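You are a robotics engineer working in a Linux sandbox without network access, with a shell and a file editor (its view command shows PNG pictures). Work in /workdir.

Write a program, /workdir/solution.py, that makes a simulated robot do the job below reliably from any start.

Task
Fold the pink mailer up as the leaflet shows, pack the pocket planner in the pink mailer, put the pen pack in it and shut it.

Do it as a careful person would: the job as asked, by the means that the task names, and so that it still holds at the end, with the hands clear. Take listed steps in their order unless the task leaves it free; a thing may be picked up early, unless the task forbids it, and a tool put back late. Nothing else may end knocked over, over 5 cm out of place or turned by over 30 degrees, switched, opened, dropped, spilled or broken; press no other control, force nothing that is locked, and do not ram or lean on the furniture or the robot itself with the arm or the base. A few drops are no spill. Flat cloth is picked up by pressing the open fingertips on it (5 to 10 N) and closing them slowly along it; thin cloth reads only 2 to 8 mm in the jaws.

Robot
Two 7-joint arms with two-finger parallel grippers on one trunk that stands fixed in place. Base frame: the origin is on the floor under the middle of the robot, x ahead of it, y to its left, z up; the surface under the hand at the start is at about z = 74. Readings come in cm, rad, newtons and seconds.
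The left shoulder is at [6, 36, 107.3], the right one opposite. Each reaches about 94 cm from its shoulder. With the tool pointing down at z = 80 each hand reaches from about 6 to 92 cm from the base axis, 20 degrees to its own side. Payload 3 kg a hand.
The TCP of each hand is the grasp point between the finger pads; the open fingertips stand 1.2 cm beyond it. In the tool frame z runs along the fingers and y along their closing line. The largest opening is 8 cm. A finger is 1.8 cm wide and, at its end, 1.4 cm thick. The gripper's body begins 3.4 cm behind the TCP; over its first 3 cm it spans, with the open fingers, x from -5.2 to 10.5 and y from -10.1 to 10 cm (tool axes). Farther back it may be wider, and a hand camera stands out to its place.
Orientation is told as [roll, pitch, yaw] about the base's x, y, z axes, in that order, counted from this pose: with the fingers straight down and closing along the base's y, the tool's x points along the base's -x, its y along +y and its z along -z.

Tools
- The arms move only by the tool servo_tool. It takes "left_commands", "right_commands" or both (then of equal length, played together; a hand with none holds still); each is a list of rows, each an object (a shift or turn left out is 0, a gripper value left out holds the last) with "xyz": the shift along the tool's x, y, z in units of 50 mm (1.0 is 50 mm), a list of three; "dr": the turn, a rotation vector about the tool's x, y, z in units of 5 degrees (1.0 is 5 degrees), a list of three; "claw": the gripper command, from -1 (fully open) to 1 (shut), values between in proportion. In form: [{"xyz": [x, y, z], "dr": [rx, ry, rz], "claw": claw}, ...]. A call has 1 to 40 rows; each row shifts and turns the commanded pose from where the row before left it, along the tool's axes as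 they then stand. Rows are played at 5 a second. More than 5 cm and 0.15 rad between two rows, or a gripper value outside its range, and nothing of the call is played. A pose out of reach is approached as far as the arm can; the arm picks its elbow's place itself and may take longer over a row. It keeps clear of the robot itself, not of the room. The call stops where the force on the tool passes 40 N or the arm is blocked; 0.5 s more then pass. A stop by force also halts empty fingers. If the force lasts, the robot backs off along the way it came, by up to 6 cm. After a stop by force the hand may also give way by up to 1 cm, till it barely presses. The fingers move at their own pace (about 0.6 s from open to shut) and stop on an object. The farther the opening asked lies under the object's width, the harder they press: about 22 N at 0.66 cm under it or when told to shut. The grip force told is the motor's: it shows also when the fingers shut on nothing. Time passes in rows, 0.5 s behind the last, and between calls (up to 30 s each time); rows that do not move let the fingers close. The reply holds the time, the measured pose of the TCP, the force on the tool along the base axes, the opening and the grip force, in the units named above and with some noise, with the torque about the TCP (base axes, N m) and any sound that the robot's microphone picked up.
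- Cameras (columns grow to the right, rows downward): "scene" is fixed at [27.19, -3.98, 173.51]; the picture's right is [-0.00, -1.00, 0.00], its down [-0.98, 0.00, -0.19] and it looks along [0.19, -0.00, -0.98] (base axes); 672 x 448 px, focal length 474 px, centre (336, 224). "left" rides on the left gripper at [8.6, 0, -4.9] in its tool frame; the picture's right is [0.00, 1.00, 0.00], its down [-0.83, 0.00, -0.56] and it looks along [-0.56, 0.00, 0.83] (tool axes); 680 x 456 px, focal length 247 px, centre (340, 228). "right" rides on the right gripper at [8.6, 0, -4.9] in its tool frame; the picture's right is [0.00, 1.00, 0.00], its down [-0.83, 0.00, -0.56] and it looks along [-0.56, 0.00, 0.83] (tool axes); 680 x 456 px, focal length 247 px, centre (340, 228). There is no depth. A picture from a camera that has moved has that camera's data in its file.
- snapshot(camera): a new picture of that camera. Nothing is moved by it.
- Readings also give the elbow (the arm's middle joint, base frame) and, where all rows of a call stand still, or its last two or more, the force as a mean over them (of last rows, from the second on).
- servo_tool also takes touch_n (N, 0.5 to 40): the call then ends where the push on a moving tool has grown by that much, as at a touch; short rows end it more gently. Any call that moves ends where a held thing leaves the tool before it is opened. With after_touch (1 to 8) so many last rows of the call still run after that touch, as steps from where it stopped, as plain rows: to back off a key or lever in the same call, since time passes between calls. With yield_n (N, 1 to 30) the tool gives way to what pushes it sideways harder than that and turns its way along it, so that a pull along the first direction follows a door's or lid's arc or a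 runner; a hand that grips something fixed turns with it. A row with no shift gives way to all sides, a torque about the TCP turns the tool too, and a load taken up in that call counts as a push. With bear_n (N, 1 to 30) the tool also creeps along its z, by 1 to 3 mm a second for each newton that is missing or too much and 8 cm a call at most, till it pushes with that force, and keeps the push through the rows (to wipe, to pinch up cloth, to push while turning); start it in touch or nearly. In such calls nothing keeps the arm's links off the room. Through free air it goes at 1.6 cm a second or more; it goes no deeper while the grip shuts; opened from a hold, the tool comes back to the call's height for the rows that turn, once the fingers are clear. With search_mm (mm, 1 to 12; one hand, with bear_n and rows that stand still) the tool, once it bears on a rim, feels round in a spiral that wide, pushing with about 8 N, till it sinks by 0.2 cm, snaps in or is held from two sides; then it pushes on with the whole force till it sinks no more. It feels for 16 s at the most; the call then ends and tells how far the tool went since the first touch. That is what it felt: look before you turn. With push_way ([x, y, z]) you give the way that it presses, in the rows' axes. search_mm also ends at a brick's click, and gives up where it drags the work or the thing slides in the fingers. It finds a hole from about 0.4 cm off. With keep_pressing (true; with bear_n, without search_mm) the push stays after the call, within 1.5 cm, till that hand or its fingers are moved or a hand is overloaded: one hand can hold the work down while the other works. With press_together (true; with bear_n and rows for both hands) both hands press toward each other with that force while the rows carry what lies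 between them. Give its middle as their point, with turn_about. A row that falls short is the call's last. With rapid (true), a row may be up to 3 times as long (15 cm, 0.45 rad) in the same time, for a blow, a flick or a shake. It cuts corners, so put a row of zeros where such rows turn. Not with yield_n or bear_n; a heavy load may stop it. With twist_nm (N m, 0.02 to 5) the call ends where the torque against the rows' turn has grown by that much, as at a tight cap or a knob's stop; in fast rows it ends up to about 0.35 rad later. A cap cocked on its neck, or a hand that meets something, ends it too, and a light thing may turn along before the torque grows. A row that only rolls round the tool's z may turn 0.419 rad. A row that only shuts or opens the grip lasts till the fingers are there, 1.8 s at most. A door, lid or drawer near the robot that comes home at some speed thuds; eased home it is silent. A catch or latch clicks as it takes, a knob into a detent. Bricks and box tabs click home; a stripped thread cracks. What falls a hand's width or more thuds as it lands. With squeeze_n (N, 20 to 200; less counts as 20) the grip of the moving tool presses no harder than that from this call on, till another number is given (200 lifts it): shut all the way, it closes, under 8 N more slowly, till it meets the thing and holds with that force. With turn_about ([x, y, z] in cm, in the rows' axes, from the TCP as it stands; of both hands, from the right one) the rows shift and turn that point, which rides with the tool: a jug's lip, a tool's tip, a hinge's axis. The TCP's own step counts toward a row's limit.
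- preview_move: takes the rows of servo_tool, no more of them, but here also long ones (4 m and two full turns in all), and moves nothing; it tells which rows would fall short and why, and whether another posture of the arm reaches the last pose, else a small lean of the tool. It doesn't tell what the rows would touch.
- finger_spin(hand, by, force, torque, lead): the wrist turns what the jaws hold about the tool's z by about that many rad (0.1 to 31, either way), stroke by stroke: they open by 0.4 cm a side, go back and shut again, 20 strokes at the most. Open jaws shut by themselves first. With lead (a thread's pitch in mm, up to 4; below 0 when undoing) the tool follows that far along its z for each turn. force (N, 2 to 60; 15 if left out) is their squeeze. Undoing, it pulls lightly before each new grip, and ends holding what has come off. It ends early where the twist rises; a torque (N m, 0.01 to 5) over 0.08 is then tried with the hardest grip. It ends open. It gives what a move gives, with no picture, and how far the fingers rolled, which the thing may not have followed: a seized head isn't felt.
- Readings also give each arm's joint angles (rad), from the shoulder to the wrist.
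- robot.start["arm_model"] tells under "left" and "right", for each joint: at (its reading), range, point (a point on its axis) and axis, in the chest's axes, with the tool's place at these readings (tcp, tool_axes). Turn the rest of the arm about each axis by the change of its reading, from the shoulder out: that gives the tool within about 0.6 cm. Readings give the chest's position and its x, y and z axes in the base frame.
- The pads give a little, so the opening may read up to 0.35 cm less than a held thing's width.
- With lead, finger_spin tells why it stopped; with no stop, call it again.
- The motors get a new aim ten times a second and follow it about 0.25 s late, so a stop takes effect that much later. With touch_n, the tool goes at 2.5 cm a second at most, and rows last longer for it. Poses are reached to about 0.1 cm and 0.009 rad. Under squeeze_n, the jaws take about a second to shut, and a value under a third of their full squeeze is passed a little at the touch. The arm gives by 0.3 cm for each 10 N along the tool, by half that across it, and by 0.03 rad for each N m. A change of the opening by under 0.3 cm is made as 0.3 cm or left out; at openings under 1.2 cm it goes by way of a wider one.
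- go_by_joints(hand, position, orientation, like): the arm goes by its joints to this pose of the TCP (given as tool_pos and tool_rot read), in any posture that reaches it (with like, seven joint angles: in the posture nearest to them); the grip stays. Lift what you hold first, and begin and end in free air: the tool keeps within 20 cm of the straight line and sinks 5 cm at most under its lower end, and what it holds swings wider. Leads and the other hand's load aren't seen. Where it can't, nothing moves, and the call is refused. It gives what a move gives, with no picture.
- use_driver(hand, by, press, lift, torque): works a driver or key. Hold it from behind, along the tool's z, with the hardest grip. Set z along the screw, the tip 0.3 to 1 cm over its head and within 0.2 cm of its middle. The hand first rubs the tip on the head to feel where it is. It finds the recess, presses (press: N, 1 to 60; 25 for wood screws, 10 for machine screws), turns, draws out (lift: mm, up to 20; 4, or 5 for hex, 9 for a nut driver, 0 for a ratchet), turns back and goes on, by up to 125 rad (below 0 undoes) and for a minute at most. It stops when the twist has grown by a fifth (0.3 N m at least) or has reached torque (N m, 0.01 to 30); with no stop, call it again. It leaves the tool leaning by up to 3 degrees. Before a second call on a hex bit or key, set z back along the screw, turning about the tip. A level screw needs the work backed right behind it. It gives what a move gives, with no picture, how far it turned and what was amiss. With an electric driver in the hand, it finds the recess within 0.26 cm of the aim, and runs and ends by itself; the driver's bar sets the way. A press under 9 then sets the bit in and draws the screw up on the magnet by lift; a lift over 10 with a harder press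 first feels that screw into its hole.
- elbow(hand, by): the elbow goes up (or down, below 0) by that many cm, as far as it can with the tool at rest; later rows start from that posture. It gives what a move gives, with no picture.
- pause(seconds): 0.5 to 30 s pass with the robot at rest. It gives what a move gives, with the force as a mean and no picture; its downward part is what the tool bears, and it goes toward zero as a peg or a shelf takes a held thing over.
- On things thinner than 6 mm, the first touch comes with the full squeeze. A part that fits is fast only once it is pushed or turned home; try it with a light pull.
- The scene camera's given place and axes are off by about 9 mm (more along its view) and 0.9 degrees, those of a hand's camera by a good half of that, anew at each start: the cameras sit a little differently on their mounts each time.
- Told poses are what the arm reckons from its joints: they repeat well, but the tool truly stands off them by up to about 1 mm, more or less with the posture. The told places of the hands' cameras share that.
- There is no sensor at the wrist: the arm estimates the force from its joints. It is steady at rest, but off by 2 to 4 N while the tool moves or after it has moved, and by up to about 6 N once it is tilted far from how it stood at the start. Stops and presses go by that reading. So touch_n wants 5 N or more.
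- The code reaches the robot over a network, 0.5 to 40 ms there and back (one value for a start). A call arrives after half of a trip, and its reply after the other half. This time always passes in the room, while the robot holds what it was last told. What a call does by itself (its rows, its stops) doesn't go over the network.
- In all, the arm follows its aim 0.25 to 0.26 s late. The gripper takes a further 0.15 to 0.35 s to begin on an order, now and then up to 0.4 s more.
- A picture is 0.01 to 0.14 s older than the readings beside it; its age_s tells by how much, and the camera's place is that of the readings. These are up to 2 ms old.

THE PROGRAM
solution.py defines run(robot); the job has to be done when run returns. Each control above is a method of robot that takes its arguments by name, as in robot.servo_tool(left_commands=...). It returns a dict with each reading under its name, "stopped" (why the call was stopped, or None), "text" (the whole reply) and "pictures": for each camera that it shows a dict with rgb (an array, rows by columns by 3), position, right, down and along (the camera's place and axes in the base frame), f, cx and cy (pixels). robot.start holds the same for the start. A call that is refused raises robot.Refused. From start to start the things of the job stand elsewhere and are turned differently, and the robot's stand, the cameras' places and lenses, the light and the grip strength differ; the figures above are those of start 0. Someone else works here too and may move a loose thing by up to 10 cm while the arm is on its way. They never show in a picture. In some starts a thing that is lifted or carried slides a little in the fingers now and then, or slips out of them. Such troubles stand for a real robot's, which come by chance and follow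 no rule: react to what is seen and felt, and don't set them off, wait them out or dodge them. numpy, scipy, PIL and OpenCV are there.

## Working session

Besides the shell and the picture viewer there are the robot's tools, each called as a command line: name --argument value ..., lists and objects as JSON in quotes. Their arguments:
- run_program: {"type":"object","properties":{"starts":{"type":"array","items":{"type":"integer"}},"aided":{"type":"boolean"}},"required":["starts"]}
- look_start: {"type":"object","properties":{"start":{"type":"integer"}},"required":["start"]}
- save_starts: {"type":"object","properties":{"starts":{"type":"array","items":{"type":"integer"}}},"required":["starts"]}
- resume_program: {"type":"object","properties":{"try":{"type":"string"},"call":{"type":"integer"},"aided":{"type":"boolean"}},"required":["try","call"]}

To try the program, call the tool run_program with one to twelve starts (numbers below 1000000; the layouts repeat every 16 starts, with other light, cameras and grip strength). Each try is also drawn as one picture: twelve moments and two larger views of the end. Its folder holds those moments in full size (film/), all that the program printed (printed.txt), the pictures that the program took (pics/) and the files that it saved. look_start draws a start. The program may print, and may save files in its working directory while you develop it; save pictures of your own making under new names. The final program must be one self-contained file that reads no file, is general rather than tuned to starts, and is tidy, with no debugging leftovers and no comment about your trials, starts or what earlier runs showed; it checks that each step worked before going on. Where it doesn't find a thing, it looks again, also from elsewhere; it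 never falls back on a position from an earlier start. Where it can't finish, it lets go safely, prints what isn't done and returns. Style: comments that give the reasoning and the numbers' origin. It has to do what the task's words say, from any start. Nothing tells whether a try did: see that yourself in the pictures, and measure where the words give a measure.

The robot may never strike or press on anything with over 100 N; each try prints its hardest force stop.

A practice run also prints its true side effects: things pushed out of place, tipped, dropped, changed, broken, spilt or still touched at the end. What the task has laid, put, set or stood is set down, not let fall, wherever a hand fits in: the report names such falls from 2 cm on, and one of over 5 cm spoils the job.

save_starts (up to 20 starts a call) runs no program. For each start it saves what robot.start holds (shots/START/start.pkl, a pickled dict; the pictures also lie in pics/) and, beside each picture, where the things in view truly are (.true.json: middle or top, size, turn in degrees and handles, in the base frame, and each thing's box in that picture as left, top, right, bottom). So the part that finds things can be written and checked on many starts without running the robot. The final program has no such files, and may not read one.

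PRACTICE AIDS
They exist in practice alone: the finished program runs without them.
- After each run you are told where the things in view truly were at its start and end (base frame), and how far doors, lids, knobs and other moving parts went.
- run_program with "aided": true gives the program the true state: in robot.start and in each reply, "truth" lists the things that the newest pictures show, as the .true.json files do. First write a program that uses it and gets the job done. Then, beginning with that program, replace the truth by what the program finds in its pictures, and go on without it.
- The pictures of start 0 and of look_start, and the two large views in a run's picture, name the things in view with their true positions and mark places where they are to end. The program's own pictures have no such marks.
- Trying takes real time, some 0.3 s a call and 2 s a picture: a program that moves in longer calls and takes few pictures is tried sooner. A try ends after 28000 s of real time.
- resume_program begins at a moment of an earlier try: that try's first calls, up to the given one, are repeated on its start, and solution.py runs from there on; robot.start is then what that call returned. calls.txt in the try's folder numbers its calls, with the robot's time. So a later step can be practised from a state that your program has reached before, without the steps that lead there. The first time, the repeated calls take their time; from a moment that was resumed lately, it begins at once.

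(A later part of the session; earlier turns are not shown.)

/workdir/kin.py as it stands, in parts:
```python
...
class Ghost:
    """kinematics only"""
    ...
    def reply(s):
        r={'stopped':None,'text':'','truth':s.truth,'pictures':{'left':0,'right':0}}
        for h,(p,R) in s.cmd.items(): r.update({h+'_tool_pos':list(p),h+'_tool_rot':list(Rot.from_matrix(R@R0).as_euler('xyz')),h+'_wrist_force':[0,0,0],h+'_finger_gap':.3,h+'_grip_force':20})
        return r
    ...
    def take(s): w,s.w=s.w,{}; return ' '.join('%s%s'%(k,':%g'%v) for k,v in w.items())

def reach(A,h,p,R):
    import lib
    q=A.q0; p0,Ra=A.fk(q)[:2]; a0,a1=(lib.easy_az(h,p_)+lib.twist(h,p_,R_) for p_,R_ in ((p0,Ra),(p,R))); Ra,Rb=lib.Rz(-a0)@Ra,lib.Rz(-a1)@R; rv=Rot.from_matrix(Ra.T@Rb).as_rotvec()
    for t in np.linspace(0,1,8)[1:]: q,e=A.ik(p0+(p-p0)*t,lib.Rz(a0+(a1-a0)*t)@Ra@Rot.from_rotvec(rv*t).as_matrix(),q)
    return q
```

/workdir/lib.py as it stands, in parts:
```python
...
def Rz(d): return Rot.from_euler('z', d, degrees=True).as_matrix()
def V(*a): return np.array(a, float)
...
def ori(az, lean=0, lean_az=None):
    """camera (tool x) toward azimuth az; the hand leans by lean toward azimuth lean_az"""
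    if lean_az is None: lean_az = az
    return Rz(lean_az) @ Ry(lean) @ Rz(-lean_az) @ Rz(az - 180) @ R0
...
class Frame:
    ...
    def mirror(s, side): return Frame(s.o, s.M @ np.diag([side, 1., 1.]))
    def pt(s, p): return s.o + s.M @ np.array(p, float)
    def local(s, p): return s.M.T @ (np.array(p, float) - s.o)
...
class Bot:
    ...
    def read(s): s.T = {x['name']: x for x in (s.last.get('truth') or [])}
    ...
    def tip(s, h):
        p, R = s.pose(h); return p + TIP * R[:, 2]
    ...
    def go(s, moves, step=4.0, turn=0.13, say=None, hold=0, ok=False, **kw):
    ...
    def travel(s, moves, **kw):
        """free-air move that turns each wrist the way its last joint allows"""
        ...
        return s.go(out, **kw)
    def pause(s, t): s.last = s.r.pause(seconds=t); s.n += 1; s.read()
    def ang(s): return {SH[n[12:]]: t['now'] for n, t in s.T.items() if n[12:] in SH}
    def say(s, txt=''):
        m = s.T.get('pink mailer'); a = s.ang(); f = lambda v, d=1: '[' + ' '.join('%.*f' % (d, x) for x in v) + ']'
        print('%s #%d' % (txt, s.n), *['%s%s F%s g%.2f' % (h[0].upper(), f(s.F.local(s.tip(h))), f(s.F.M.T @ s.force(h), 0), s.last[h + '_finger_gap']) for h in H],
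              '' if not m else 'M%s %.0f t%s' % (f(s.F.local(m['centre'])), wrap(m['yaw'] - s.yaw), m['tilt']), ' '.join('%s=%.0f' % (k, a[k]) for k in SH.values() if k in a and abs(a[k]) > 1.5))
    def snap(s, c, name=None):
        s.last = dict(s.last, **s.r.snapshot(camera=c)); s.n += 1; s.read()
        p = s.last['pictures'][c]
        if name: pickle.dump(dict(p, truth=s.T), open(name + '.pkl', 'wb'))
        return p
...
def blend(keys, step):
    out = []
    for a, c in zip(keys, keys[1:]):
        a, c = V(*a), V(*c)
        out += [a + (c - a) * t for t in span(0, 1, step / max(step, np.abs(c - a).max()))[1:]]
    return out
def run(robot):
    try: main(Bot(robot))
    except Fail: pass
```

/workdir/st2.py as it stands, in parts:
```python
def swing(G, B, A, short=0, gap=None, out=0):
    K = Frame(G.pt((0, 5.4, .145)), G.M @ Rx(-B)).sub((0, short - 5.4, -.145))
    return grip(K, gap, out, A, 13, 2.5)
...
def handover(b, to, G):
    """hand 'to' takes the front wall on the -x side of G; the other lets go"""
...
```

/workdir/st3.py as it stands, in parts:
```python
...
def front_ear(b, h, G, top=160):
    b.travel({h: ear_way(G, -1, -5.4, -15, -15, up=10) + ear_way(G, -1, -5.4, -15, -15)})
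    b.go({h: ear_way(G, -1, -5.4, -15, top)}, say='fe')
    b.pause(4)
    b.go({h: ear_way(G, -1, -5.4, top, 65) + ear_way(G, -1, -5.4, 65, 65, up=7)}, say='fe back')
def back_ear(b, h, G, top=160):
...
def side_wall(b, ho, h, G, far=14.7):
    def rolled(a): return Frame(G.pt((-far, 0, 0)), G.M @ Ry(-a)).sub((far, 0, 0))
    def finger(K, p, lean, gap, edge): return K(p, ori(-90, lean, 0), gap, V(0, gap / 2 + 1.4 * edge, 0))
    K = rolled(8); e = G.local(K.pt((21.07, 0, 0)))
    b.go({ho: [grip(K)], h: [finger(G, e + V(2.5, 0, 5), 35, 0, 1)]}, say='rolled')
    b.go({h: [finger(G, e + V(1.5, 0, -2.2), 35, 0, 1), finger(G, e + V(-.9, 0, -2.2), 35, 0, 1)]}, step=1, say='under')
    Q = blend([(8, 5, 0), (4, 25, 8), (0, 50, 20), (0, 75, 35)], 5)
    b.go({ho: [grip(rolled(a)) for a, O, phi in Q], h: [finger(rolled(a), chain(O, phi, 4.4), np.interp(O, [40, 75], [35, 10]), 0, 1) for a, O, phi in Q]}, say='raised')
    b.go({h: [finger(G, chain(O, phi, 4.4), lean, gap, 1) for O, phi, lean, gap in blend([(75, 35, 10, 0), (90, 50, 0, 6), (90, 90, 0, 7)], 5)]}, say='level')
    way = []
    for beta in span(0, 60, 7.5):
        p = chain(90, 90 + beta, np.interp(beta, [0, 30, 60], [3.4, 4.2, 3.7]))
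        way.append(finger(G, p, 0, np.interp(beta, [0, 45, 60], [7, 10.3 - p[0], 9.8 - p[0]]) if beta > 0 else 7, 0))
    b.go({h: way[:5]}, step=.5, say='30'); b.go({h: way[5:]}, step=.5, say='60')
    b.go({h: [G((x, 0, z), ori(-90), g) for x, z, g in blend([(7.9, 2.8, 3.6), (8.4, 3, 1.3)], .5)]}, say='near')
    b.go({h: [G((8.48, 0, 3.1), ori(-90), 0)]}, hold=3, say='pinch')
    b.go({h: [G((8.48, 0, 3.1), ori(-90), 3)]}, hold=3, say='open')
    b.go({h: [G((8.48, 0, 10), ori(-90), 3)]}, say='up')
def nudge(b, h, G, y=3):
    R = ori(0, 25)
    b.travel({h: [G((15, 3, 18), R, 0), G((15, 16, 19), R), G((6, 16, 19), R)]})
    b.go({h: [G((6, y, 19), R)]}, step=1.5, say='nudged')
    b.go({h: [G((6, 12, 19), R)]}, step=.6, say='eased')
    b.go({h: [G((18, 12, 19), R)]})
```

resume_program --try "046_start1" --call 75 --aided true

```text
start 1: the program ran to its end; ended at 226 s after 13 calls; force stops 0; side effects: order box front is still touched; picture: runs/050_start1/film.png
truly, at the start (base frame, cm): pink mailer middle [54.0, 7.7, 74.1], turned 6.0 degrees; pocket planner middle [54.4, -24.8, 75.2], turned -108.0 degrees; pink mailer inside top [54.0, 8.1, 74.3], turned 6.0 degrees; pen pack middle [63.6, -28.1, 75.2], turned -113.0 degrees; pink mailer back wall middle [53.1, 16.1, 74.1], turned to -0.0 degrees (shut 90.0, open 0.0); pink mailer lid middle [52.2, 24.2, 74.1], turned to -0.0 degrees (shut 90.0, open 0.0); pink mailer left back ear middle [42.3, 14.7, 74.1], turned to 0.0 degrees (shut 90.0, open 0.0); pink mailer right back ear middle [63.9, 17.1, 74.1], turned to 0.0 degrees (shut 90.0, open 0.0); pink mailer left lid wing middle [42.4, 23.2, 74.1], turned to 0.0 degrees (shut 90.0, open 0.0); pink mailer right lid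 wing middle [62.0, 25.3, 74.1], turned to 0.0 degrees (shut 90.0, open 0.0); pink mailer left outer wall middle [42.3, 6.4, 74.1], turned to -0.0 degrees (shut 90.0, open 0.0); pink mailer tuck flap middle [51.3, 32.0, 74.1], turned to -0.0 degrees (shut 90.0, open 0.0); pink mailer right outer wall middle [65.8, 9.1, 74.1], turned to -0.0 degrees (shut 90.0, open 0.0); pink mailer left wall top middle [39.0, 6.1, 74.1], turned to 0.0 degrees (shut 90.0, open 0.0); pink mailer front wall middle [54.9, -0.5, 74.1], turned to 0.0 degrees (shut 90.0, open 0.0); pink mailer right wall top middle [69.0, 9.4, 74.1], turned to 0.0 degrees (shut 90.0, open 0.0)
truly, at the end (base frame, cm): pink mailer middle [54.9, 14.9, 74.2], turned 90.0 degrees; pink mailer inside top [54.5, 14.9, 74.3], turned 90.0 degrees; pink mailer right inner wall middle [55.0, 24.8, 80.7], turned to 66.2 degrees (shut 90.0, open 0.0); pink mailer left front ear middle [60.3, 4.0, 77.0], turned to 0.0 degrees (shut 90.0, open 0.0); pink mailer front wall middle [60.3, 14.9, 77.1], turned to 89.4 degrees (shut 90.0, open 0.0); pink mailer right wall top middle [55.0, 27.4, 79.1], turned to 37.5 degrees (shut 90.0, open 0.0); pink mailer right lid wing middle [47.3, 24.8, 85.1], turned to -1.3 degrees (shut 90.0, open 0.0); pink mailer right back ear middle [51.3, 23.6, 77.4], turned to 87.1 degrees (shut 90.0, open 0.0); pink mailer right front ear middle [58.0, 23.4, 77.0], turned to 89.4 degrees (shut 90.0, open 0.0); pink mailer right outer wall middle [55.0, 25.6, 76.5], turned to 51.4 degrees (shut 90.0, open 0.0); pink mailer left outer wall middle [54.8, 3.1, 74.2], turned to 0.7 degrees (shut 90.0, open 0.0); pink mailer lid middle [47.3, 15.0, 85.1], turned to 0.4 degrees (shut 90.0, open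 0.0); pink mailer left wall top middle [54.8, -0.2, 74.2], turned to 1.2 degrees (shut 90.0, open 0.0); pink mailer left back ear middle [48.9, 4.1, 76.9], turned to 0.1 degrees (shut 90.0, open 0.0); pink mailer back wall middle [48.9, 15.0, 77.1], turned to 78.4 degrees (shut 90.0, open 0.0); pink mailer left inner wall middle [54.8, -3.4, 74.4], turned to 1.3 degrees (shut 90.0, open 0.0)
truly, parts that move: pink mailer back wall turns from 90 (shut) to 0 (open) degrees: -0 at the start, -0 to 89.7 on the way, 78.4 at the end; pink mailer lid turns from 90 (shut) to 0 (open) degrees: -0 at the start, -0.5 to 11.5 on the way, 0.4 at the end; pink mailer left back ear turns from 90 (shut) to 0 (open) degrees: 0 at the start, 0 to 0.2 on the way, 0.1 at the end; pink mailer right back ear turns from 90 (shut) to 0 (open) degrees: 0 at the start, 0 to 97.7 on the way, 87.1 at the end; pink mailer left lid wing turns from 90 (shut) to 0 (open) degrees: 0 at the start, 0 to 0 on the way, 0 at the end; pink mailer right lid wing turns from 90 (shut) to 0 (open) degrees: 0 at the start, -1.4 to 0 on the way, -1.3 at the end; pink mailer left outer wall turns from 90 (shut) to 0 (open) degrees: -0 at the start, -0 to 2.5 on the way, 0.7 at the end; pink mailer tuck flap turns from 90 (shut) to 0 (open) degrees: -0 at the start, -0 to -0 on the way, -0 at the end
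 #0 L[7.9 0.0 3.2] F[-1 -1 2] g3.59 R[-5.0 -5.4 3.4] F[-0 -0 2] g0.27 M[-0.1 0.1 0.1] 0 t0 F=90 B=78 rf=92 rb=89 rO=88 rT=63 rI=86
 #1 L[8.2 -0.0 2.5] F[-7 -1 7] g1.93 R[-4.8 -5.3 3.4] F[3 0 2] g0.27 M[0.1 0.1 0.1] 0 t0 F=90 B=78 rf=91 rb=89 rO=89 rT=60 rI=106
 #2 L[8.2 -0.0 2.1] F[-6 -1 5] g1.91 R[-4.8 -5.3 3.4] F[3 0 2] g0.27 M[0.1 0.1 0.1] 0 t0 F=90 B=79 rf=89 rb=89 rO=89 rT=59 rI=110
 #3 L[8.2 -0.0 2.0] F[-5 -1 10] g1.93 R[-4.8 -5.3 3.4] F[3 -0 1] g0.27 M[0.1 0.1 0.1] 0 t0 F=90 B=79 rf=89 rb=89 rO=89 rT=58 rI=110
 #4 L[8.2 -0.0 2.0] F[-4 3 17] g1.89 R[-4.8 -5.3 3.4] F[4 -0 2] g0.27 M[0.1 0.1 0.1] 0 t0 F=90 B=80 rf=89 rb=89 rO=89 rT=60 rI=109
 #5 L[8.2 -0.0 1.9] F[-3 5 25] g1.87 R[-4.8 -5.3 3.4] F[4 -1 1] g0.27 M[0.1 0.1 0.1] 0 t0 F=90 B=80 rf=89 rb=89 rO=89 rT=64 rI=106
 #6 L[8.3 -0.0 1.9] F[-3 5 23] g1.51 R[-4.8 -5.3 3.4] F[3 -0 2] g0.27 M[0.1 0.1 0.1] 0 t0 F=90 B=80 rf=90 rb=90 rO=90 rT=65 rI=108
 #7 L[8.5 -0.1 1.9] F[1 1 23] g0.90 R[-4.8 -5.3 3.4] F[3 0 2] g0.27 M[0.1 0.1 0.1] -1 t0 F=90 B=81 rf=90 rb=90 rO=90 rT=66 rI=114
 #8 L[8.5 0.0 1.9] F[-1 -1 1] g1.32 R[-4.9 -5.3 3.4] F[2 1 3] g0.27 M[-0.0 0.1 0.1] 0 t0 F=90 B=81 rf=90 rb=90 rO=90 rT=64 rI=113
 #9 L[8.4 -0.0 1.8] F[-1 6 32] g1.30 R[-4.9 -5.3 3.4] F[3 -0 2] g0.27 M[-0.0 0.1 0.1] 0 t0 F=90 B=82 rf=90 rb=90 rO=90 rT=70 rI=107
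 #10 L[8.6 0.0 1.9] F[-1 -2 -1] g1.32 R[-4.9 -5.3 3.4] F[2 1 3] g0.27 M[-0.0 0.1 0.2] 0 t0 F=90 B=82 rf=90 rb=90 rO=90 rT=67 rI=112
 #11 L[8.6 0.0 2.2] F[0 -2 0] g3.04 R[-4.9 -5.3 3.4] F[2 0 2] g0.27 M[-0.0 0.1 0.1] 0 t0 F=90 B=82 rf=89 rb=89 rO=89 rT=62 rI=105
 #12 L[8.5 -0.0 10.0] F[1 0 -0] g3.02 R[-5.0 -5.4 3.4] F[1 1 3] g0.27 M[-0.1 0.1 0.2] 0 t0 F=89 B=78 rf=89 rb=87 rO=51 rT=38 rI=66
```

```bash
cd /workdir; cat > e21.py <<'E'
def main(b):
    F = b.F = Frame((55, 15, 74), Rz(90)); b.yaw = 90; G = F; h = 'left'
    b.say()
    def at(z, g, x=8.48): return G((x, 0, z), ori(-90), g)
    b.go({h: [at(2.1, 1.25)]}, hold=3, say='', ok=True)
    b.go({h: [at(.8, None)]}, step=.4, say='press', ok=True)
    for i in range(2): b.pause(4); b.say('wait')
    for i in range(3):
        b.go({h: [at(2.1, None), at(.8, None)] * 2}, step=.5, say='cycle', ok=True)
    b.go({h: [at(.8, 0)]}, hold=3, say='pinch', ok=True)
    b.pause(4); b.say('wait')
    b.go({h: [at(2.1, 3)]}, hold=3, say='open', ok=True)
    b.go({h: [at(10, 3)]}, say='up', ok=True)
    b.snap(h)
E
cat lib.py st1.py st2.py st3.py e21.py > solution.py
```

```text
(no output)
```

resume_program --try "046_start1" --call 77 --aided true

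```text
start 1: the program ran to its end; ended at 241 s after 12 calls; force stops 0; side effects: order box front is still touched; picture: runs/051_start1/film.png
truly, at the start (base frame, cm): pink mailer middle [54.0, 7.7, 74.1], turned 6.0 degrees; pocket planner middle [54.4, -24.8, 75.2], turned -108.0 degrees; pink mailer inside top [54.0, 8.1, 74.3], turned 6.0 degrees; pen pack middle [63.6, -28.1, 75.2], turned -113.0 degrees; pink mailer back wall middle [53.1, 16.1, 74.1], turned to -0.0 degrees (shut 90.0, open 0.0); pink mailer lid middle [52.2, 24.2, 74.1], turned to -0.0 degrees (shut 90.0, open 0.0); pink mailer left back ear middle [42.3, 14.7, 74.1], turned to 0.0 degrees (shut 90.0, open 0.0); pink mailer right back ear middle [63.9, 17.1, 74.1], turned to 0.0 degrees (shut 90.0, open 0.0); pink mailer left lid wing middle [42.4, 23.2, 74.1], turned to 0.0 degrees (shut 90.0, open 0.0); pink mailer right lid wing middle [62.0, 25.3, 74.1], turned to 0.0 degrees (shut 90.0, open 0.0); pink mailer left outer wall middle [42.3, 6.4, 74.1], turned to -0.0 degrees (shut 90.0, open 0.0); pink mailer tuck flap middle [51.3, 32.0, 74.1], turned to -0.0 degrees (shut 90.0, open 0.0); pink mailer right outer wall middle [65.8, 9.1, 74.1], turned to -0.0 degrees (shut 90.0, open 0.0); pink mailer left wall top middle [39.0, 6.1, 74.1], turned to 0.0 degrees (shut 90.0, open 0.0); pink mailer front wall middle [54.9, -0.5, 74.1], turned to 0.0 degrees (shut 90.0, open 0.0); pink mailer right wall top middle [69.0, 9.4, 74.1], turned to 0.0 degrees (shut 90.0, open 0.0)
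truly, at the end (base frame, cm): pink mailer middle [54.9, 14.9, 74.1], turned 90.0 degrees; pink mailer inside top [54.5, 14.9, 74.3], turned 90.0 degrees; pink mailer right inner wall middle [55.0, 24.6, 80.4], turned to 68.6 degrees (shut 90.0, open 0.0); pink mailer left front ear middle [60.3, 4.0, 77.0], turned to 0.0 degrees (shut 90.0, open 0.0); pink mailer front wall middle [60.3, 14.9, 77.1], turned to 89.5 degrees (shut 90.0, open 0.0); pink mailer right wall top middle [55.0, 27.4, 79.1], turned to 39.9 degrees (shut 90.0, open 0.0); pink mailer right lid wing middle [47.3, 24.8, 85.1], turned to -1.3 degrees (shut 90.0, open 0.0); pink mailer right back ear middle [51.3, 23.5, 77.4], turned to 86.8 degrees (shut 90.0, open 0.0); pink mailer right front ear middle [58.0, 23.4, 77.0], turned to 89.4 degrees (shut 90.0, open 0.0); pink mailer right outer wall middle [55.0, 25.6, 76.5], turned to 51.8 degrees (shut 90.0, open 0.0); pink mailer left outer wall middle [54.9, 3.1, 74.2], turned to 0.6 degrees (shut 90.0, open 0.0); pink mailer lid middle [47.3, 14.9, 85.1], turned to 0.4 degrees (shut 90.0, open 0.0); pink mailer left wall top middle [54.8, -0.2, 74.2], turned to 1.2 degrees (shut 90.0, open 0.0); pink mailer left back ear middle [48.9, 4.0, 76.9], turned to 0.1 degrees (shut 90.0, open 0.0); pink mailer back wall middle [48.9, 14.9, 77.1], turned to 78.3 degrees (shut 90.0, open 0.0); pink mailer left inner wall middle [54.8, -3.4, 74.4], turned to 1.2 degrees (shut 90.0, open 0.0)
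truly, parts that move: pink mailer back wall turns from 90 (shut) to 0 (open) degrees: -0 at the start, -0 to 82.4 on the way, 78.3 at the end; pink mailer lid turns from 90 (shut) to 0 (open) degrees: -0 at the start, -0 to 0.5 on the way, 0.4 at the end; pink mailer left back ear turns from 90 (shut) to 0 (open) degrees: 0 at the start, 0 to 0.2 on the way, 0.1 at the end; pink mailer right back ear turns from 90 (shut) to 0 (open) degrees: 0 at the start, 0 to 90 on the way, 86.8 at the end; pink mailer left lid wing turns from 90 (shut) to 0 (open) degrees: 0 at the start, 0 to 0 on the way, 0 at the end; pink mailer right lid wing turns from 90 (shut) to 0 (open) degrees: 0 at the start, -1.3 to 0 on the way, -1.3 at the end; pink mailer left outer wall turns from 90 (shut) to 0 (open) degrees: -0 at the start, -0 to 0.7 on the way, 0.6 at the end; pink mailer tuck flap turns from 90 (shut) to 0 (open) degrees: -0 at the start, -0 to -0 on the way, -0 at the end
 #0 L[8.4 0.0 3.1] F[-1 0 -1] g0.86 R[-4.9 -5.3 3.4] F[0 0 3] g0.27 M[-0.0 0.1 0.2] 0 t0 F=90 B=79 rf=90 rb=90 rO=90 rT=58 rI=121
 #1 L[8.4 -0.0 2.3] F[-4 -0 3] g1.32 R[-4.9 -5.3 3.4] F[2 0 2] g0.27 M[-0.0 0.1 0.1] 0 t0 F=90 B=80 rf=90 rb=90 rO=90 rT=54 rI=122
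press #2 L[8.4 -0.1 2.0] F[1 6 28] g1.30 R[-4.9 -5.3 3.4] F[2 -1 1] g0.27 M[-0.0 0.1 0.1] 0 t0 F=90 B=80 rf=90 rb=90 rO=90 rT=58 rI=118
wait #3 L[8.3 -0.1 1.8] F[-2 2 25] g1.28 R[-4.9 -5.3 3.4] F[2 -0 2] g0.27 M[-0.0 0.1 0.1] 0 t0 F=90 B=82 rf=90 rb=90 rO=90 rT=70 rI=107
wait #4 L[8.3 -0.1 1.8] F[-1 2 25] g1.28 R[-4.9 -5.3 3.4] F[2 -1 1] g0.27 M[-0.0 0.1 0.1] 0 t0 F=90 B=82 rf=90 rb=89 rO=90 rT=70 rI=106
cycle #5 L[8.4 -0.1 1.9] F[-1 7 26] g1.28 R[-5.0 -5.3 3.4] F[2 -1 1] g0.27 M[-0.0 0.1 0.1] -1 t0 F=90 B=82 rf=90 rb=90 rO=90 rT=70 rI=108
cycle #6 L[8.4 -0.1 1.8] F[-0 6 26] g1.26 R[-5.0 -5.4 3.4] F[2 -1 1] g0.27 M[0.0 0.0 0.1] -1 t0 F=90 B=82 rf=90 rb=90 rO=90 rT=75 rI=104
cycle #7 L[8.4 -0.0 1.8] F[1 5 26] g1.26 R[-5.0 -5.4 3.4] F[2 -1 2] g0.27 M[-0.1 -0.0 0.1] -1 t0 F=90 B=82 rf=90 rb=90 rO=90 rT=70 rI=109
pinch #8 L[8.4 -0.0 1.8] F[-2 8 26] g0.90 R[-5.0 -5.4 3.4] F[1 -1 1] g0.27 M[-0.1 -0.0 0.1] -1 t0 F=90 B=82 rf=90 rb=90 rO=90 rT=71 rI=109
wait #9 L[8.4 -0.1 1.8] F[-2 7 26] g0.90 R[-5.0 -5.4 3.4] F[1 -1 1] g0.27 M[-0.1 -0.0 0.1] -1 t0 F=90 B=82 rf=90 rb=90 rO=90 rT=72 rI=108
open #10 L[8.5 -0.1 2.1] F[-1 0 -1] g3.02 R[-5.0 -5.4 3.4] F[1 -0 2] g0.27 M[0.0 0.0 0.1] -1 t0 F=90 B=82 rf=89 rb=89 rO=89 rT=62 rI=105
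up #11 L[8.5 -0.0 10.1] F[-1 -1 -1] g3.00 R[-5.1 -5.4 3.4] F[0 2 3] g0.27 M[-0.1 0.1 0.2] 0 t0 F=90 B=78 rf=89 rb=87 rO=52 rT=40 rI=69
```

```bash
cd /workdir; for i in 12 13 14 15 16; do echo "== e$i"; cut -c1-170 e$i.py | head -24; done; grep -c . runs/0[23]*/printed.txt | tr '\n' ' '; grep -h " L=[2-9][0-9]" runs/0[0-3]*/printed.txt | cut -c1-170 | head -20
```

```text
== e12
import re
def run(robot):
    b = Bot(robot); rng = np.random.default_rng(1); out = []
    b.go({'right': [(V(50, -30, 100), ori(180), 4)]})
    for RL in (ori(180), ori(90, 20), ori(180, 25, 90), ori(270, 35, 90), ori(135, 15, 90), ori(90, 0)):
        b.go({'left': [(V(48, 8, 90), RL, 4)]})
        pl, Rl = b.pose('left'); ql = b.last['left_joint angles']
        for i in range(60):
            az = rng.uniform(60, 300); la = rng.uniform(-150, -30); R = ori(az, rng.uniform(-10, 45), la)
            d = Rz(rng.uniform(-140, -40)) @ V(1, 0, 0); end = pl + V(0, 0, rng.uniform(-5, 12))
            p0, Rc = b.cmd['right']; rows = [{'xyz': list(Rc.T @ (end + 34 * d - p0) / 5)}, {'dr': list(np.degrees(Rot.from_matrix(Rc.T @ R).as_rotvec()) / 5)}]
            rows += [{'xyz': list(R.T @ -d / 5)}] * 34
            try: t = robot.preview_move(right_commands=rows)['text']
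            except robot.Refused as e: t = str(e)
            out.append(dict(pl=pl, Rl=Rl, ql=ql, R=R, d=d, end=end, t=t))
    for o in out[:4]: print(o['t'][:300])
    pickle.dump(out, open('meet.pkl', 'wb'))
== e13
def run(robot):
    b = Bot(robot)
    b.go({'right': [(b.cmd['right'][0] + V(0, -3, 5), b.cmd['right'][1], 8), (V(50, -30, 100), ori(180), 8)], 'left': [(b.cmd['left'][0] + V(0, 0, 5), b.cmd['left'][1], N
    b.T = {'pink mailer': {'centre': [54, 7.7], 'yaw': 6}}
    b.overview(); F = b.frame(); b.say('start')
    b.go({'left': [(V(52, 8, 100), ori(90), 8), swing(F, 0, 85, 0, 5, 7), swing(F, 0, 85, 0, 5)]})
    b.go({'left': [swing(F, 0, 85, 0, 0)]}, hold=3, say='pinch')
    p0 = F.pt((0, -5.4, 0)); p1 = V(52, 27.4, 74); way = []
    for t in span(0, 1, .1):
        G = Frame(p0 + (p1 - p0) * t + V(0, 0, 1.5), Rz(b.yaw + (180 - b.yaw) * t)).sub((0, 5.4, 0)); way.append(swing(G, 0, 85))
    F = b.F = Frame((52, 22, 74), Rz(180)); b.yaw = 180
    b.go({'left': way + [swing(F, 0, 85)]}, say='turned')
    b.go({'right': [F((0, 25, 15), ori(90))]}); b.snap('right')
    back_wall(b, F, False)
    b.snap('left'); b.say('end')
== e14
def tilt_lift(b, h, F, az, N, shut, top=33, t0=-1.8, dy=0):
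    def at(lam, g, z, claw=None, y=0):
        R = Rx(-lam) @ ori(az); s = np.sign(R[1, 1])
        return F((4, -11.15 + 7.9 + y + dy, BOARD + z), R, claw, V(0, s * (g / 2 + 1.4), 0))
    b.go({h: [at(t0, 6.5, 4, 8), at(t0, 6.5, .6)]})
    b.snap(h)
    b.go({h: [at(t0, 6.5, -.3)]}, step=.4)
    b.go({h: [at(t0, 6.5, -.3, 6.3)]}, hold=3)
    rep = lambda: print(' a%.0f g%.2f/%.0f f%.0f,%.0f y%.1f|' % (b.ang().get('F', -99), b.last[h + '_finger_gap'], b.last[h + '_grip_force'], *b.force(h)[1:], F.local(b.T
    rep()
    for l0, l1 in ((-2, 2), (2, 12), (12, 22), (22, 33)):
        if l1 > top: break
        b.go({h: [at(l, 6.4 - .5 * (l / 35) ** 2, -np.interp(l, [-2, 2], [.3, N / 24]), np.interp(l, [-2, 0, 30], [6.3, 5.9, 5.9 - shut])) for l in span(l0, l1, 2)[1:]]})
    print()
    p, R = b.cmd[h]
    if top > 30: b.pause(3)
    b.go({h: [(p + V(0, 0, .8), R, None), (p + V(0, 0, .8), R, 8), (p + V(0, 0, .8), R, 8), (p + V(0, 0, 2), R, 8), at(0, 8, 6, None, -1)]}, say='off')
def run(robot):
    b = Bot(robot); b.overview(); F = b.frame()
    for N, shut, top, dy in ((22, .8, 12, 0), (22, 1.2, 12, .4), (15, 1.2, 12, -.4), (22, 1, 22, 0), (22, 1, 33, 0)):
        tilt_lift(b, 'left', b.frame(), 180, N, shut, top, dy=dy)
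== e15
def run(robot):
    b = Bot(robot); F = b.overview()
    for i in range(3):
        arrange(b, F, (52, 22), 180); F = b.overview(); print(F.o, b.yaw)
        if abs(wrap(b.yaw - 180)) < 5 and np.linalg.norm(F.o[:2] - (52, 22)) < 2: break
    front_wall(b, F); F = b.frame()
    b.go({'right':[F((0,25,15),ori(90))],'left':[F((0,-10,15),ori(0))]}); b.snap('left'); F = b.frame()
    back_wall(b, F)
    b.snap('left'); b.say('end')
== e16
def run(robot):
    b = Bot(robot); F = b.overview()
    for N, step, d, turn in ((3, .5, (0, 4), 0), (6, .5, (0, 4), 0), (6, 1.2, (-4, 0), 0), (10, .5, (4, 0), 0), (10, .5, (0, -4), 0), (3, .5, (0, 0), 30), (6, .5, (0, 0),
        F = b.frame(); p = F.pt((0, 4.5, BOARD)); W = Frame((0, 0, 0), np.eye(3))
        b.go({'left': [W(p + V(0, 0, 3), ori(160), 8), W(p + V(0, 0, .2), ori(160))]})
        b.go({'left': [W(p + V(0, 0, .1), ori(160))]}, hold=5, bear_n=N); b.sync('left'); q, R = b.cmd['left']; f0 = b.force('left')
        b.go({'left': [(q + V(*d, 0), Rz(turn) @ R, None)]}, step=step, turn=.06, bear_n=N); b.sync('left')
        print(N, step, d, turn, 'tip', b.tip('left') - p, 'F', f0, b.force('left'), 'moved', V(*b.T['pink mailer']['centre'][:2]) - F.o[:2], round(wrap(b.T['pink mailer']
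        q, R = b.cmd['left']; b.go({'left': [(q + V(0, 0, 3), R, None)]})
    print(b.last['text'][-600:])
runs/020_start1/printed.txt:13 runs/021_start1/printed.txt:25 runs/022_start1/printed.txt:11 runs/023_start1/printed.txt:19 runs/024_start1/printed.txt:38 runs/025_start1/printed.txt:30 runs/026_start1/printed.txt:25 runs/027_start1/printed.txt:11 runs/028_start1/printed.txt:28 runs/029_start1/printed.txt:20 runs/030_start1/printed.txt:4 runs/031_start1/printed.txt:18 runs/032_start1/printed.txt:23 runs/033_start1/printed.txt:12 runs/034_start1/printed.txt:79 runs/035_start1/printed.txt:29 runs/036_start1/printed.txt:71 runs/037_start1/printed.txt:21 runs/038_start1/printed.txt:19 runs/039_start1/printed.txt:15 (90, -85, 60) #74 L[0.1 18.2 9.7] F[-6 24 19] R[0.0 -2.7 0.4] F[-4 -8 27] M[0.2 -0.2 0.1] -1 t0 L=43 T=50
(134, -100, 65) #75 L[0.1 11.0 12.5] F[3 3 1] R[0.0 -2.7 0.4] F[-5 -8 27] M[0.2 -0.2 0.1] -1 t0 L=94 T=-29
relax #77 L[-0.1 17.0 12.1] F[0 -1 -4] R[0.1 -2.5 0.4] F[-4 -6 27] M[0.2 -0.1 0.1] 0 t0 B=10 L=52 T=-7
back #79 L[0.0 21.2 17.9] F[1 -1 -1] R[0.1 -2.5 0.4] F[-3 -5 26] M[0.2 -0.0 0.1] 0 t0 L=52 T=-3
```

```bash
cd /workdir; python3 - <<'E'
s=open('lib.py').read()
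s=s.replace("def pause(s, t): s.last = s.r.pause(seconds=t); s.n += 1; s.read()","def pause(s, t):\n        s.last = s.r.pause(seconds=t); s.n += 1; s.read()\n        if 'heard' in s.last['text']: print('  NOTE', [l for l in s.last['text'].split('\\n') if 'heard' in l])")
open('lib.py','w').write(s)
E
cat > e21.py <<'E'
def main(b):
    F = b.F = Frame((55, 15, 74), Rz(90)); b.yaw = 90; G = F; h = 'left'
    b.say()
    def at(z, g, x=8.48): return G((x, 0, z), ori(-90), g)
    b.go({h: [at(2.3, 1.6)]}, hold=3, say='', ok=True)
    b.go({h: [at(2.2, 1.0)]}, hold=3, say='', ok=True)
    b.go({h: [at(.7, None)]}, step=.4, say='press', ok=True)
    for i in range(3): b.pause(3); b.say('wait')
    for i in range(2):
        b.go({h: [at(2.0, None), at(.6, None)] * 2}, step=.5, say='cycle', ok=True)
    b.go({h: [at(2.1, 3)]}, hold=3, say='open', ok=True)
    b.go({h: [at(10, 3)]}, say='up', ok=True)
    b.snap(h)
E
cat lib.py st1.py st2.py st3.py e21.py > solution.py
```

```text
(no output)
```

resume_program --try "046_start1" --call 77 --aided true

```text
start 1: the program ran to its end; ended at 235 s after 11 calls; force stops 0; side effects: order box front is still touched; picture: runs/052_start1/film.png
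truly, at the start (base frame, cm): pink mailer middle [54.0, 7.7, 74.1], turned 6.0 degrees; pocket planner middle [54.4, -24.8, 75.2], turned -108.0 degrees; pink mailer inside top [54.0, 8.1, 74.3], turned 6.0 degrees; pen pack middle [63.6, -28.1, 75.2], turned -113.0 degrees; pink mailer back wall middle [53.1, 16.1, 74.1], turned to -0.0 degrees (shut 90.0, open 0.0); pink mailer lid middle [52.2, 24.2, 74.1], turned to -0.0 degrees (shut 90.0, open 0.0); pink mailer left back ear middle [42.3, 14.7, 74.1], turned to 0.0 degrees (shut 90.0, open 0.0); pink mailer right back ear middle [63.9, 17.1, 74.1], turned to 0.0 degrees (shut 90.0, open 0.0); pink mailer left lid wing middle [42.4, 23.2, 74.1], turned to 0.0 degrees (shut 90.0, open 0.0); pink mailer right lid wing middle [62.0, 25.3, 74.1], turned to 0.0 degrees (shut 90.0, open 0.0); pink mailer left outer wall middle [42.3, 6.4, 74.1], turned to -0.0 degrees (shut 90.0, open 0.0); pink mailer tuck flap middle [51.3, 32.0, 74.1], turned to -0.0 degrees (shut 90.0, open 0.0); pink mailer right outer wall middle [65.8, 9.1, 74.1], turned to -0.0 degrees (shut 90.0, open 0.0); pink mailer left wall top middle [39.0, 6.1, 74.1], turned to 0.0 degrees (shut 90.0, open 0.0); pink mailer front wall middle [54.9, -0.5, 74.1], turned to 0.0 degrees (shut 90.0, open 0.0); pink mailer right wall top middle [69.0, 9.4, 74.1], turned to 0.0 degrees (shut 90.0, open 0.0)
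truly, at the end (base frame, cm): pink mailer middle [55.0, 14.9, 74.2], turned 90.0 degrees; pink mailer inside top [54.6, 14.9, 74.3], turned 90.0 degrees; pink mailer right wall top middle [55.0, 23.4, 80.1], turned to 88.7 degrees (shut 90.0, open 0.0); pink mailer left front ear middle [60.3, 4.0, 77.0], turned to 0.0 degrees (shut 90.0, open 0.0); pink mailer front wall middle [60.4, 14.8, 77.1], turned to 90.0 degrees (shut 90.0, open 0.0); pink mailer right lid wing middle [49.2, 24.7, 85.3], turned to -1.3 degrees (shut 90.0, open 0.0); pink mailer right inner wall middle [55.0, 23.0, 77.2], turned to 90.6 degrees (shut 90.0, open 0.0); pink mailer right outer wall middle [55.0, 23.7, 77.1], turned to 89.5 degrees (shut 90.0, open 0.0); pink mailer right back ear middle [51.9, 23.4, 77.0], turned to 89.5 degrees (shut 90.0, open 0.0); pink mailer right front ear middle [58.0, 23.4, 77.0], turned to 89.5 degrees (shut 90.0, open 0.0); pink mailer left outer wall middle [54.9, 3.1, 74.2], turned to 0.7 degrees (shut 90.0, open 0.0); pink mailer lid middle [49.2, 14.9, 85.3], turned to 0.3 degrees (shut 90.0, open 0.0); pink mailer left wall top middle [54.9, -0.2, 74.2], turned to 1.2 degrees (shut 90.0, open 0.0); pink mailer left back ear middle [49.4, 4.0, 77.0], turned to 0.1 degrees (shut 90.0, open 0.0); pink mailer back wall middle [49.5, 14.9, 77.1], turned to 87.9 degrees (shut 90.0, open 0.0); pink mailer left lid wing middle [49.0, 5.0, 85.3], turned to -4.2 degrees (shut 90.0, open 0.0)
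truly, parts that move: pink mailer back wall turns from 90 (shut) to 0 (open) degrees: -0 at the start, -0 to 87.9 on the way, 87.9 at the end; pink mailer lid turns from 90 (shut) to 0 (open) degrees: -0 at the start, -0 to 0.5 on the way, 0.3 at the end; pink mailer left back ear turns from 90 (shut) to 0 (open) degrees: 0 at the start, 0 to 0.2 on the way, 0.1 at the end; pink mailer right back ear turns from 90 (shut) to 0 (open) degrees: 0 at the start, 0 to 90 on the way, 89.5 at the end; pink mailer left lid wing turns from 90 (shut) to 0 (open) degrees: 0 at the start, -4.2 to 0 on the way, -4.2 at the end; pink mailer right lid wing turns from 90 (shut) to 0 (open) degrees: 0 at the start, -1.3 to 0 on the way, -1.3 at the end; pink mailer left outer wall turns from 90 (shut) to 0 (open) degrees: -0 at the start, -0 to 0.7 on the way, 0.7 at the end; pink mailer tuck flap turns from 90 (shut) to 0 (open) degrees: -0 at the start, -0 to -0 on the way, -0 at the end
 #0 L[8.4 0.0 3.1] F[-1 0 -1] g0.86 R[-4.9 -5.3 3.4] F[0 0 3] g0.27 M[-0.0 0.1 0.2] 0 t0 F=90 B=79 rf=90 rb=90 rO=90 rT=58 rI=121
 #1 L[8.4 -0.0 2.5] F[-3 -1 2] g1.62 R[-4.9 -5.3 3.4] F[1 0 3] g0.27 M[-0.0 0.1 0.1] 0 t0 F=90 B=80 rf=90 rb=90 rO=90 rT=53 rI=121
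 #2 L[8.4 -0.0 2.3] F[-2 0 -1] g0.92 R[-4.9 -5.3 3.4] F[2 1 3] g0.27 M[-0.0 0.1 0.2] 0 t0 F=90 B=80 rf=90 rb=90 rO=90 rT=58 rI=121
press #3 L[8.4 -0.0 1.9] F[0 9 31] g1.01 R[-4.9 -5.3 3.4] F[3 -1 1] g0.27 M[-0.0 0.1 0.1] 0 t0 F=90 B=80 rf=90 rb=90 rO=90 rT=60 rI=118
wait #4 L[8.4 -0.1 1.9] F[-1 7 29] g1.03 R[-4.9 -5.3 3.4] F[2 -0 2] g0.27 M[-0.0 0.1 0.1] -1 t0 F=90 B=82 rf=90 rb=90 rO=90 rT=69 rI=110
wait #5 L[8.4 -0.1 1.9] F[-0 7 29] g1.03 R[-4.9 -5.3 3.4] F[2 -1 1] g0.27 M[-0.0 0.1 0.1] -1 t0 F=90 B=82 rf=90 rb=90 rO=90 rT=69 rI=109
wait #6 L[8.4 -0.1 1.9] F[-0 6 29] g1.03 R[-4.9 -5.3 3.4] F[2 -1 1] g0.27 M[-0.0 0.1 0.1] -1 t0 F=90 B=82 rf=90 rb=90 rO=90 rT=69 rI=109
  NOTE 7 heard: click, click
cycle #7 L[8.4 -0.0 1.7] F[-0 6 29] g1.01 R[-4.9 -5.3 3.4] F[3 -1 1] g0.27 M[-0.0 0.1 0.1] -1 t0 F=90 B=83 rf=90 rb=90 rO=90 rT=80 rI=100
cycle #8 L[8.4 -0.0 1.6] F[-0 7 26] g0.99 R[-4.9 -5.3 3.4] F[3 -1 0] g0.27 M[0.0 0.0 0.1] -1 t0 F=90 B=88 rf=90 rb=90 rO=90 rT=90 rI=90
open #9 L[8.5 -0.0 2.1] F[-1 1 -1] g2.98 R[-5.0 -5.4 3.4] F[1 2 3] g0.27 M[-0.1 -0.0 0.1] 0 t0 F=90 B=88 rf=90 rb=90 rO=90 rT=89 rI=91
up #10 L[8.5 -0.0 10.0] F[0 -1 1] g2.98 R[-5.1 -5.4 3.4] F[1 -0 2] g0.27 M[-0.1 -0.0 0.2] 0 t0 F=90 B=88 rf=90 rb=90 rO=90 rT=89 rI=91
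```

```bash
cd /workdir; python3 - <<'E'
s=open('st3.py').read()
i=s.index("    b.go({h: [G((8.48, 0, 3.1), ori(-90), 0)]}, hold=3, say='pinch')"); j=s.index('def nudge')
s=s[:i]+'''    def at(z, g=None): return G((8.48, 0, z), ori(-90), g)
    b.go({h: [at(2.6, 1.5), at(2.3, 1.0)]}, hold=3, say='pinch')
    heard = 0
    for i in range(8):
        b.go({h: [at(2.0), at(.65)] * 2}, step=.5, say='cycle', ok=True)
        heard += b.last['text'].count('click')
        if heard and G.local(b.tip(h))[2] < 1.68: break
    b.go({h: [at(2.3, 3)]}, hold=2)
    b.go({h: [at(9), G((16, 0, 14), ori(-90))]}, say='up')
'''+s[j:]
open('st3.py','w').write(s)
E
cat > e24.py <<'E'
def main(b):
    F = b.F = Frame((55, 15, 74), Rz(90)); b.yaw = 90; G = F; K = F.mirror(-1)
    back_ear(b, 'right', K); front_ear(b, 'right', K)
    handover(b, 'right', G)
    back_ear(b, 'left', G); front_ear(b, 'left', G)
    nudge(b, 'left', G)
    b.travel({'left': [G((24, 0, 16), ori(-90, 35, 0))]})
    side_wall(b, 'right', 'left', G)
    handover(b, 'left', K)
    b.travel({'right': [K((24, 0, 16), ori(-90, 35, 0))]})
    side_wall(b, 'left', 'right', K, 8.97)
    b.snap('right'); b.say('end')
E
cat lib.py st1.py st2.py st3.py e24.py > solution.py
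cat > g4.py <<'E'
import kin
exec(open('solution.py').read())
g=kin.Ghost((55,15),90)
F=Frame((55,15,74),Rz(90))
p,R,_=swing(F.mirror(-1),0,90); g.cmd['left']=(p,R); g.q['left']=kin.reach(g.arm['left'],'left',p,R); g.start=g.reply()
Bot.say=lambda s,t='': print(t,g.take())
run(g)
E
python3 g4.py
```

```text
fork a:8.4 h:14.6
be1 a:0.4 h:0.9
be1 back a:0.7 h:1.1
be2 a:0.6 h:2.6
be back a:0.6 h:2.6
fe a:2.3 h:2.3
fe back a:2.3 h:2.3
handed a:-0.4 h:4.2
fork a:12 h:16
be1 a:1.4 h:2.3
be1 back a:1.7 h:3
be2 a:2.6 h:3.6
be back a:2.6 h:3.6
fe a:5 h:3.1
fe back a:5 h:3.1
nudged a:5.5 h:9.8 l4:0.2
eased a:5.5 h:11.5
rolled a:11.2 h:18.1 l7:0
under l7:0 a:24.1 h:20
raised l7:0.1 a:5 h:6.6
level a:4.2 h:2.4
30 a:5.3 h:1.7
60 a:5.4 h:1.8
near a:5.7 h:1.7
pinch a:6.2 h:2
cycle a:6.1 h:2.1
cycle a:6.1 h:2.1
cycle a:6.1 h:2.1
cycle a:6.1 h:2.1
cycle a:6.1 h:2.1
cycle a:6.1 h:2.1
cycle a:6.1 h:2.1
cycle a:6.1 h:2.1
up a:4.5 h:2
handed a:2.4 h:5.4
rolled a:16.8 h:20 r7:0
under r7:0 a:23.5 h:20
raised a:4.1 h:6.6 r7:0.2
level a:3.7 h:2.4
30 a:3.8 h:1.7
60 a:3.9 h:1.8
near a:4.1 h:1.7
pinch a:4.6 h:2
cycle a:4.6 h:2.1
cycle a:4.6 h:2.1
cycle a:4.6 h:2.1
cycle a:4.6 h:2.1
cycle a:4.6 h:2.1
cycle a:4.6 h:2.1
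cycle a:4.6 h:2.1
cycle a:4.6 h:2.1
up a:3.9 h:2
end 
```

```bash
cd /workdir; python3 - <<'E'
s=open('st3.py').read()
s=s.replace("def finger(K, p, lean, gap, edge): return K(p, ori(-90, lean, 0), gap, V(0, gap / 2 + 1.4 * edge, 0))","def finger(K, p, lean, gap, edge): return K(p, ori(-90 + .5 * max(lean - 10, 0), lean, 0), gap, V(0, gap / 2 + 1.4 * edge, 0))")
s=s.replace("K = rolled(8); e = G.local(K.pt((21.07, 0, 0)))","roll = np.degrees(7 / (21.07 + far)); K = rolled(roll); e = G.local(K.pt((21.07, 0, 0)))\n    b.travel({h: [finger(G, e + V(2.5, 0, 9), 35, 0, 1)]})")
s=s.replace("blend([(8, 5, 0), (4, 25, 8),","blend([(roll, 5, 0), (roll / 2, 25, 8),")
open('st3.py','w').write(s)
E
cat > e24.py <<'E'
def main(b):
    F = b.F = Frame((55, 15, 74), Rz(90)); b.yaw = 90
    for s, ho, h in ((1, 'right', 'left'), (-1, 'left', 'right')):
        G = F.mirror(s); handover(b, ho, G); back_ear(b, h, G); front_ear(b, h, G)
    for s, ho, h in ((1, 'right', 'left'), (-1, 'left', 'right')):
        G = F.mirror(s); handover(b, ho, G)
        if s == 1: nudge(b, h, G)
        side_wall(b, ho, h, G, 14.7 if s == 1 else 8.97)
    b.snap('right'); b.say('end')
E
cat lib.py st1.py st2.py st3.py e24.py > solution.py; python3 g4.py | uniq | tr '\n' '|'
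```

```text
handed a:2.2 h:4.2|fork a:14.7 h:16|be1 a:3.6 h:2.3|be1 back a:3.9 h:3|be2 a:4.9 h:3.6|be back a:4.9 h:3.6|fe a:6.6 h:3.1|fe back a:6.6 h:3.1|handed a:5.3 h:5.4|fork a:12.8 h:16|be1 a:6.3 h:2.3|be1 back a:6.7 h:3|be2 a:6.3 h:3.6|be back a:6.3 h:3.6|fe a:5.8 h:3.1|fe back a:5.8 h:3.1|handed a:4.5 h:5.4|nudged a:7.4 h:11.3 l4:0.2|eased a:7.4 h:11.5|rolled a:12.3 h:18.1 l7:0|under l7:0 a:25.6 h:20.5|raised l7:0.1 a:6.9 h:6.6|level a:5.4 h:2.4|30 a:5.2 h:1.7|60 a:5.3 h:1.8|near a:5.7 h:1.7|pinch a:6.1 h:2|cycle a:6.2 h:2.1|cycle a:6.3 h:2.1|up a:5.7 h:2|handed a:4.5 h:5.4|rolled a:16.6 h:20.1|under a:24.8 h:20.8 r7:0.2|raised a:4 h:6.6|level a:3.7 h:2.4|30 a:3.1 h:1.7|60 a:3.2 h:1.8|near a:3.4 h:1.7|pinch a:3.9 h:2|cycle a:3.9 h:2.1|up a:3.8 h:2|end |
```

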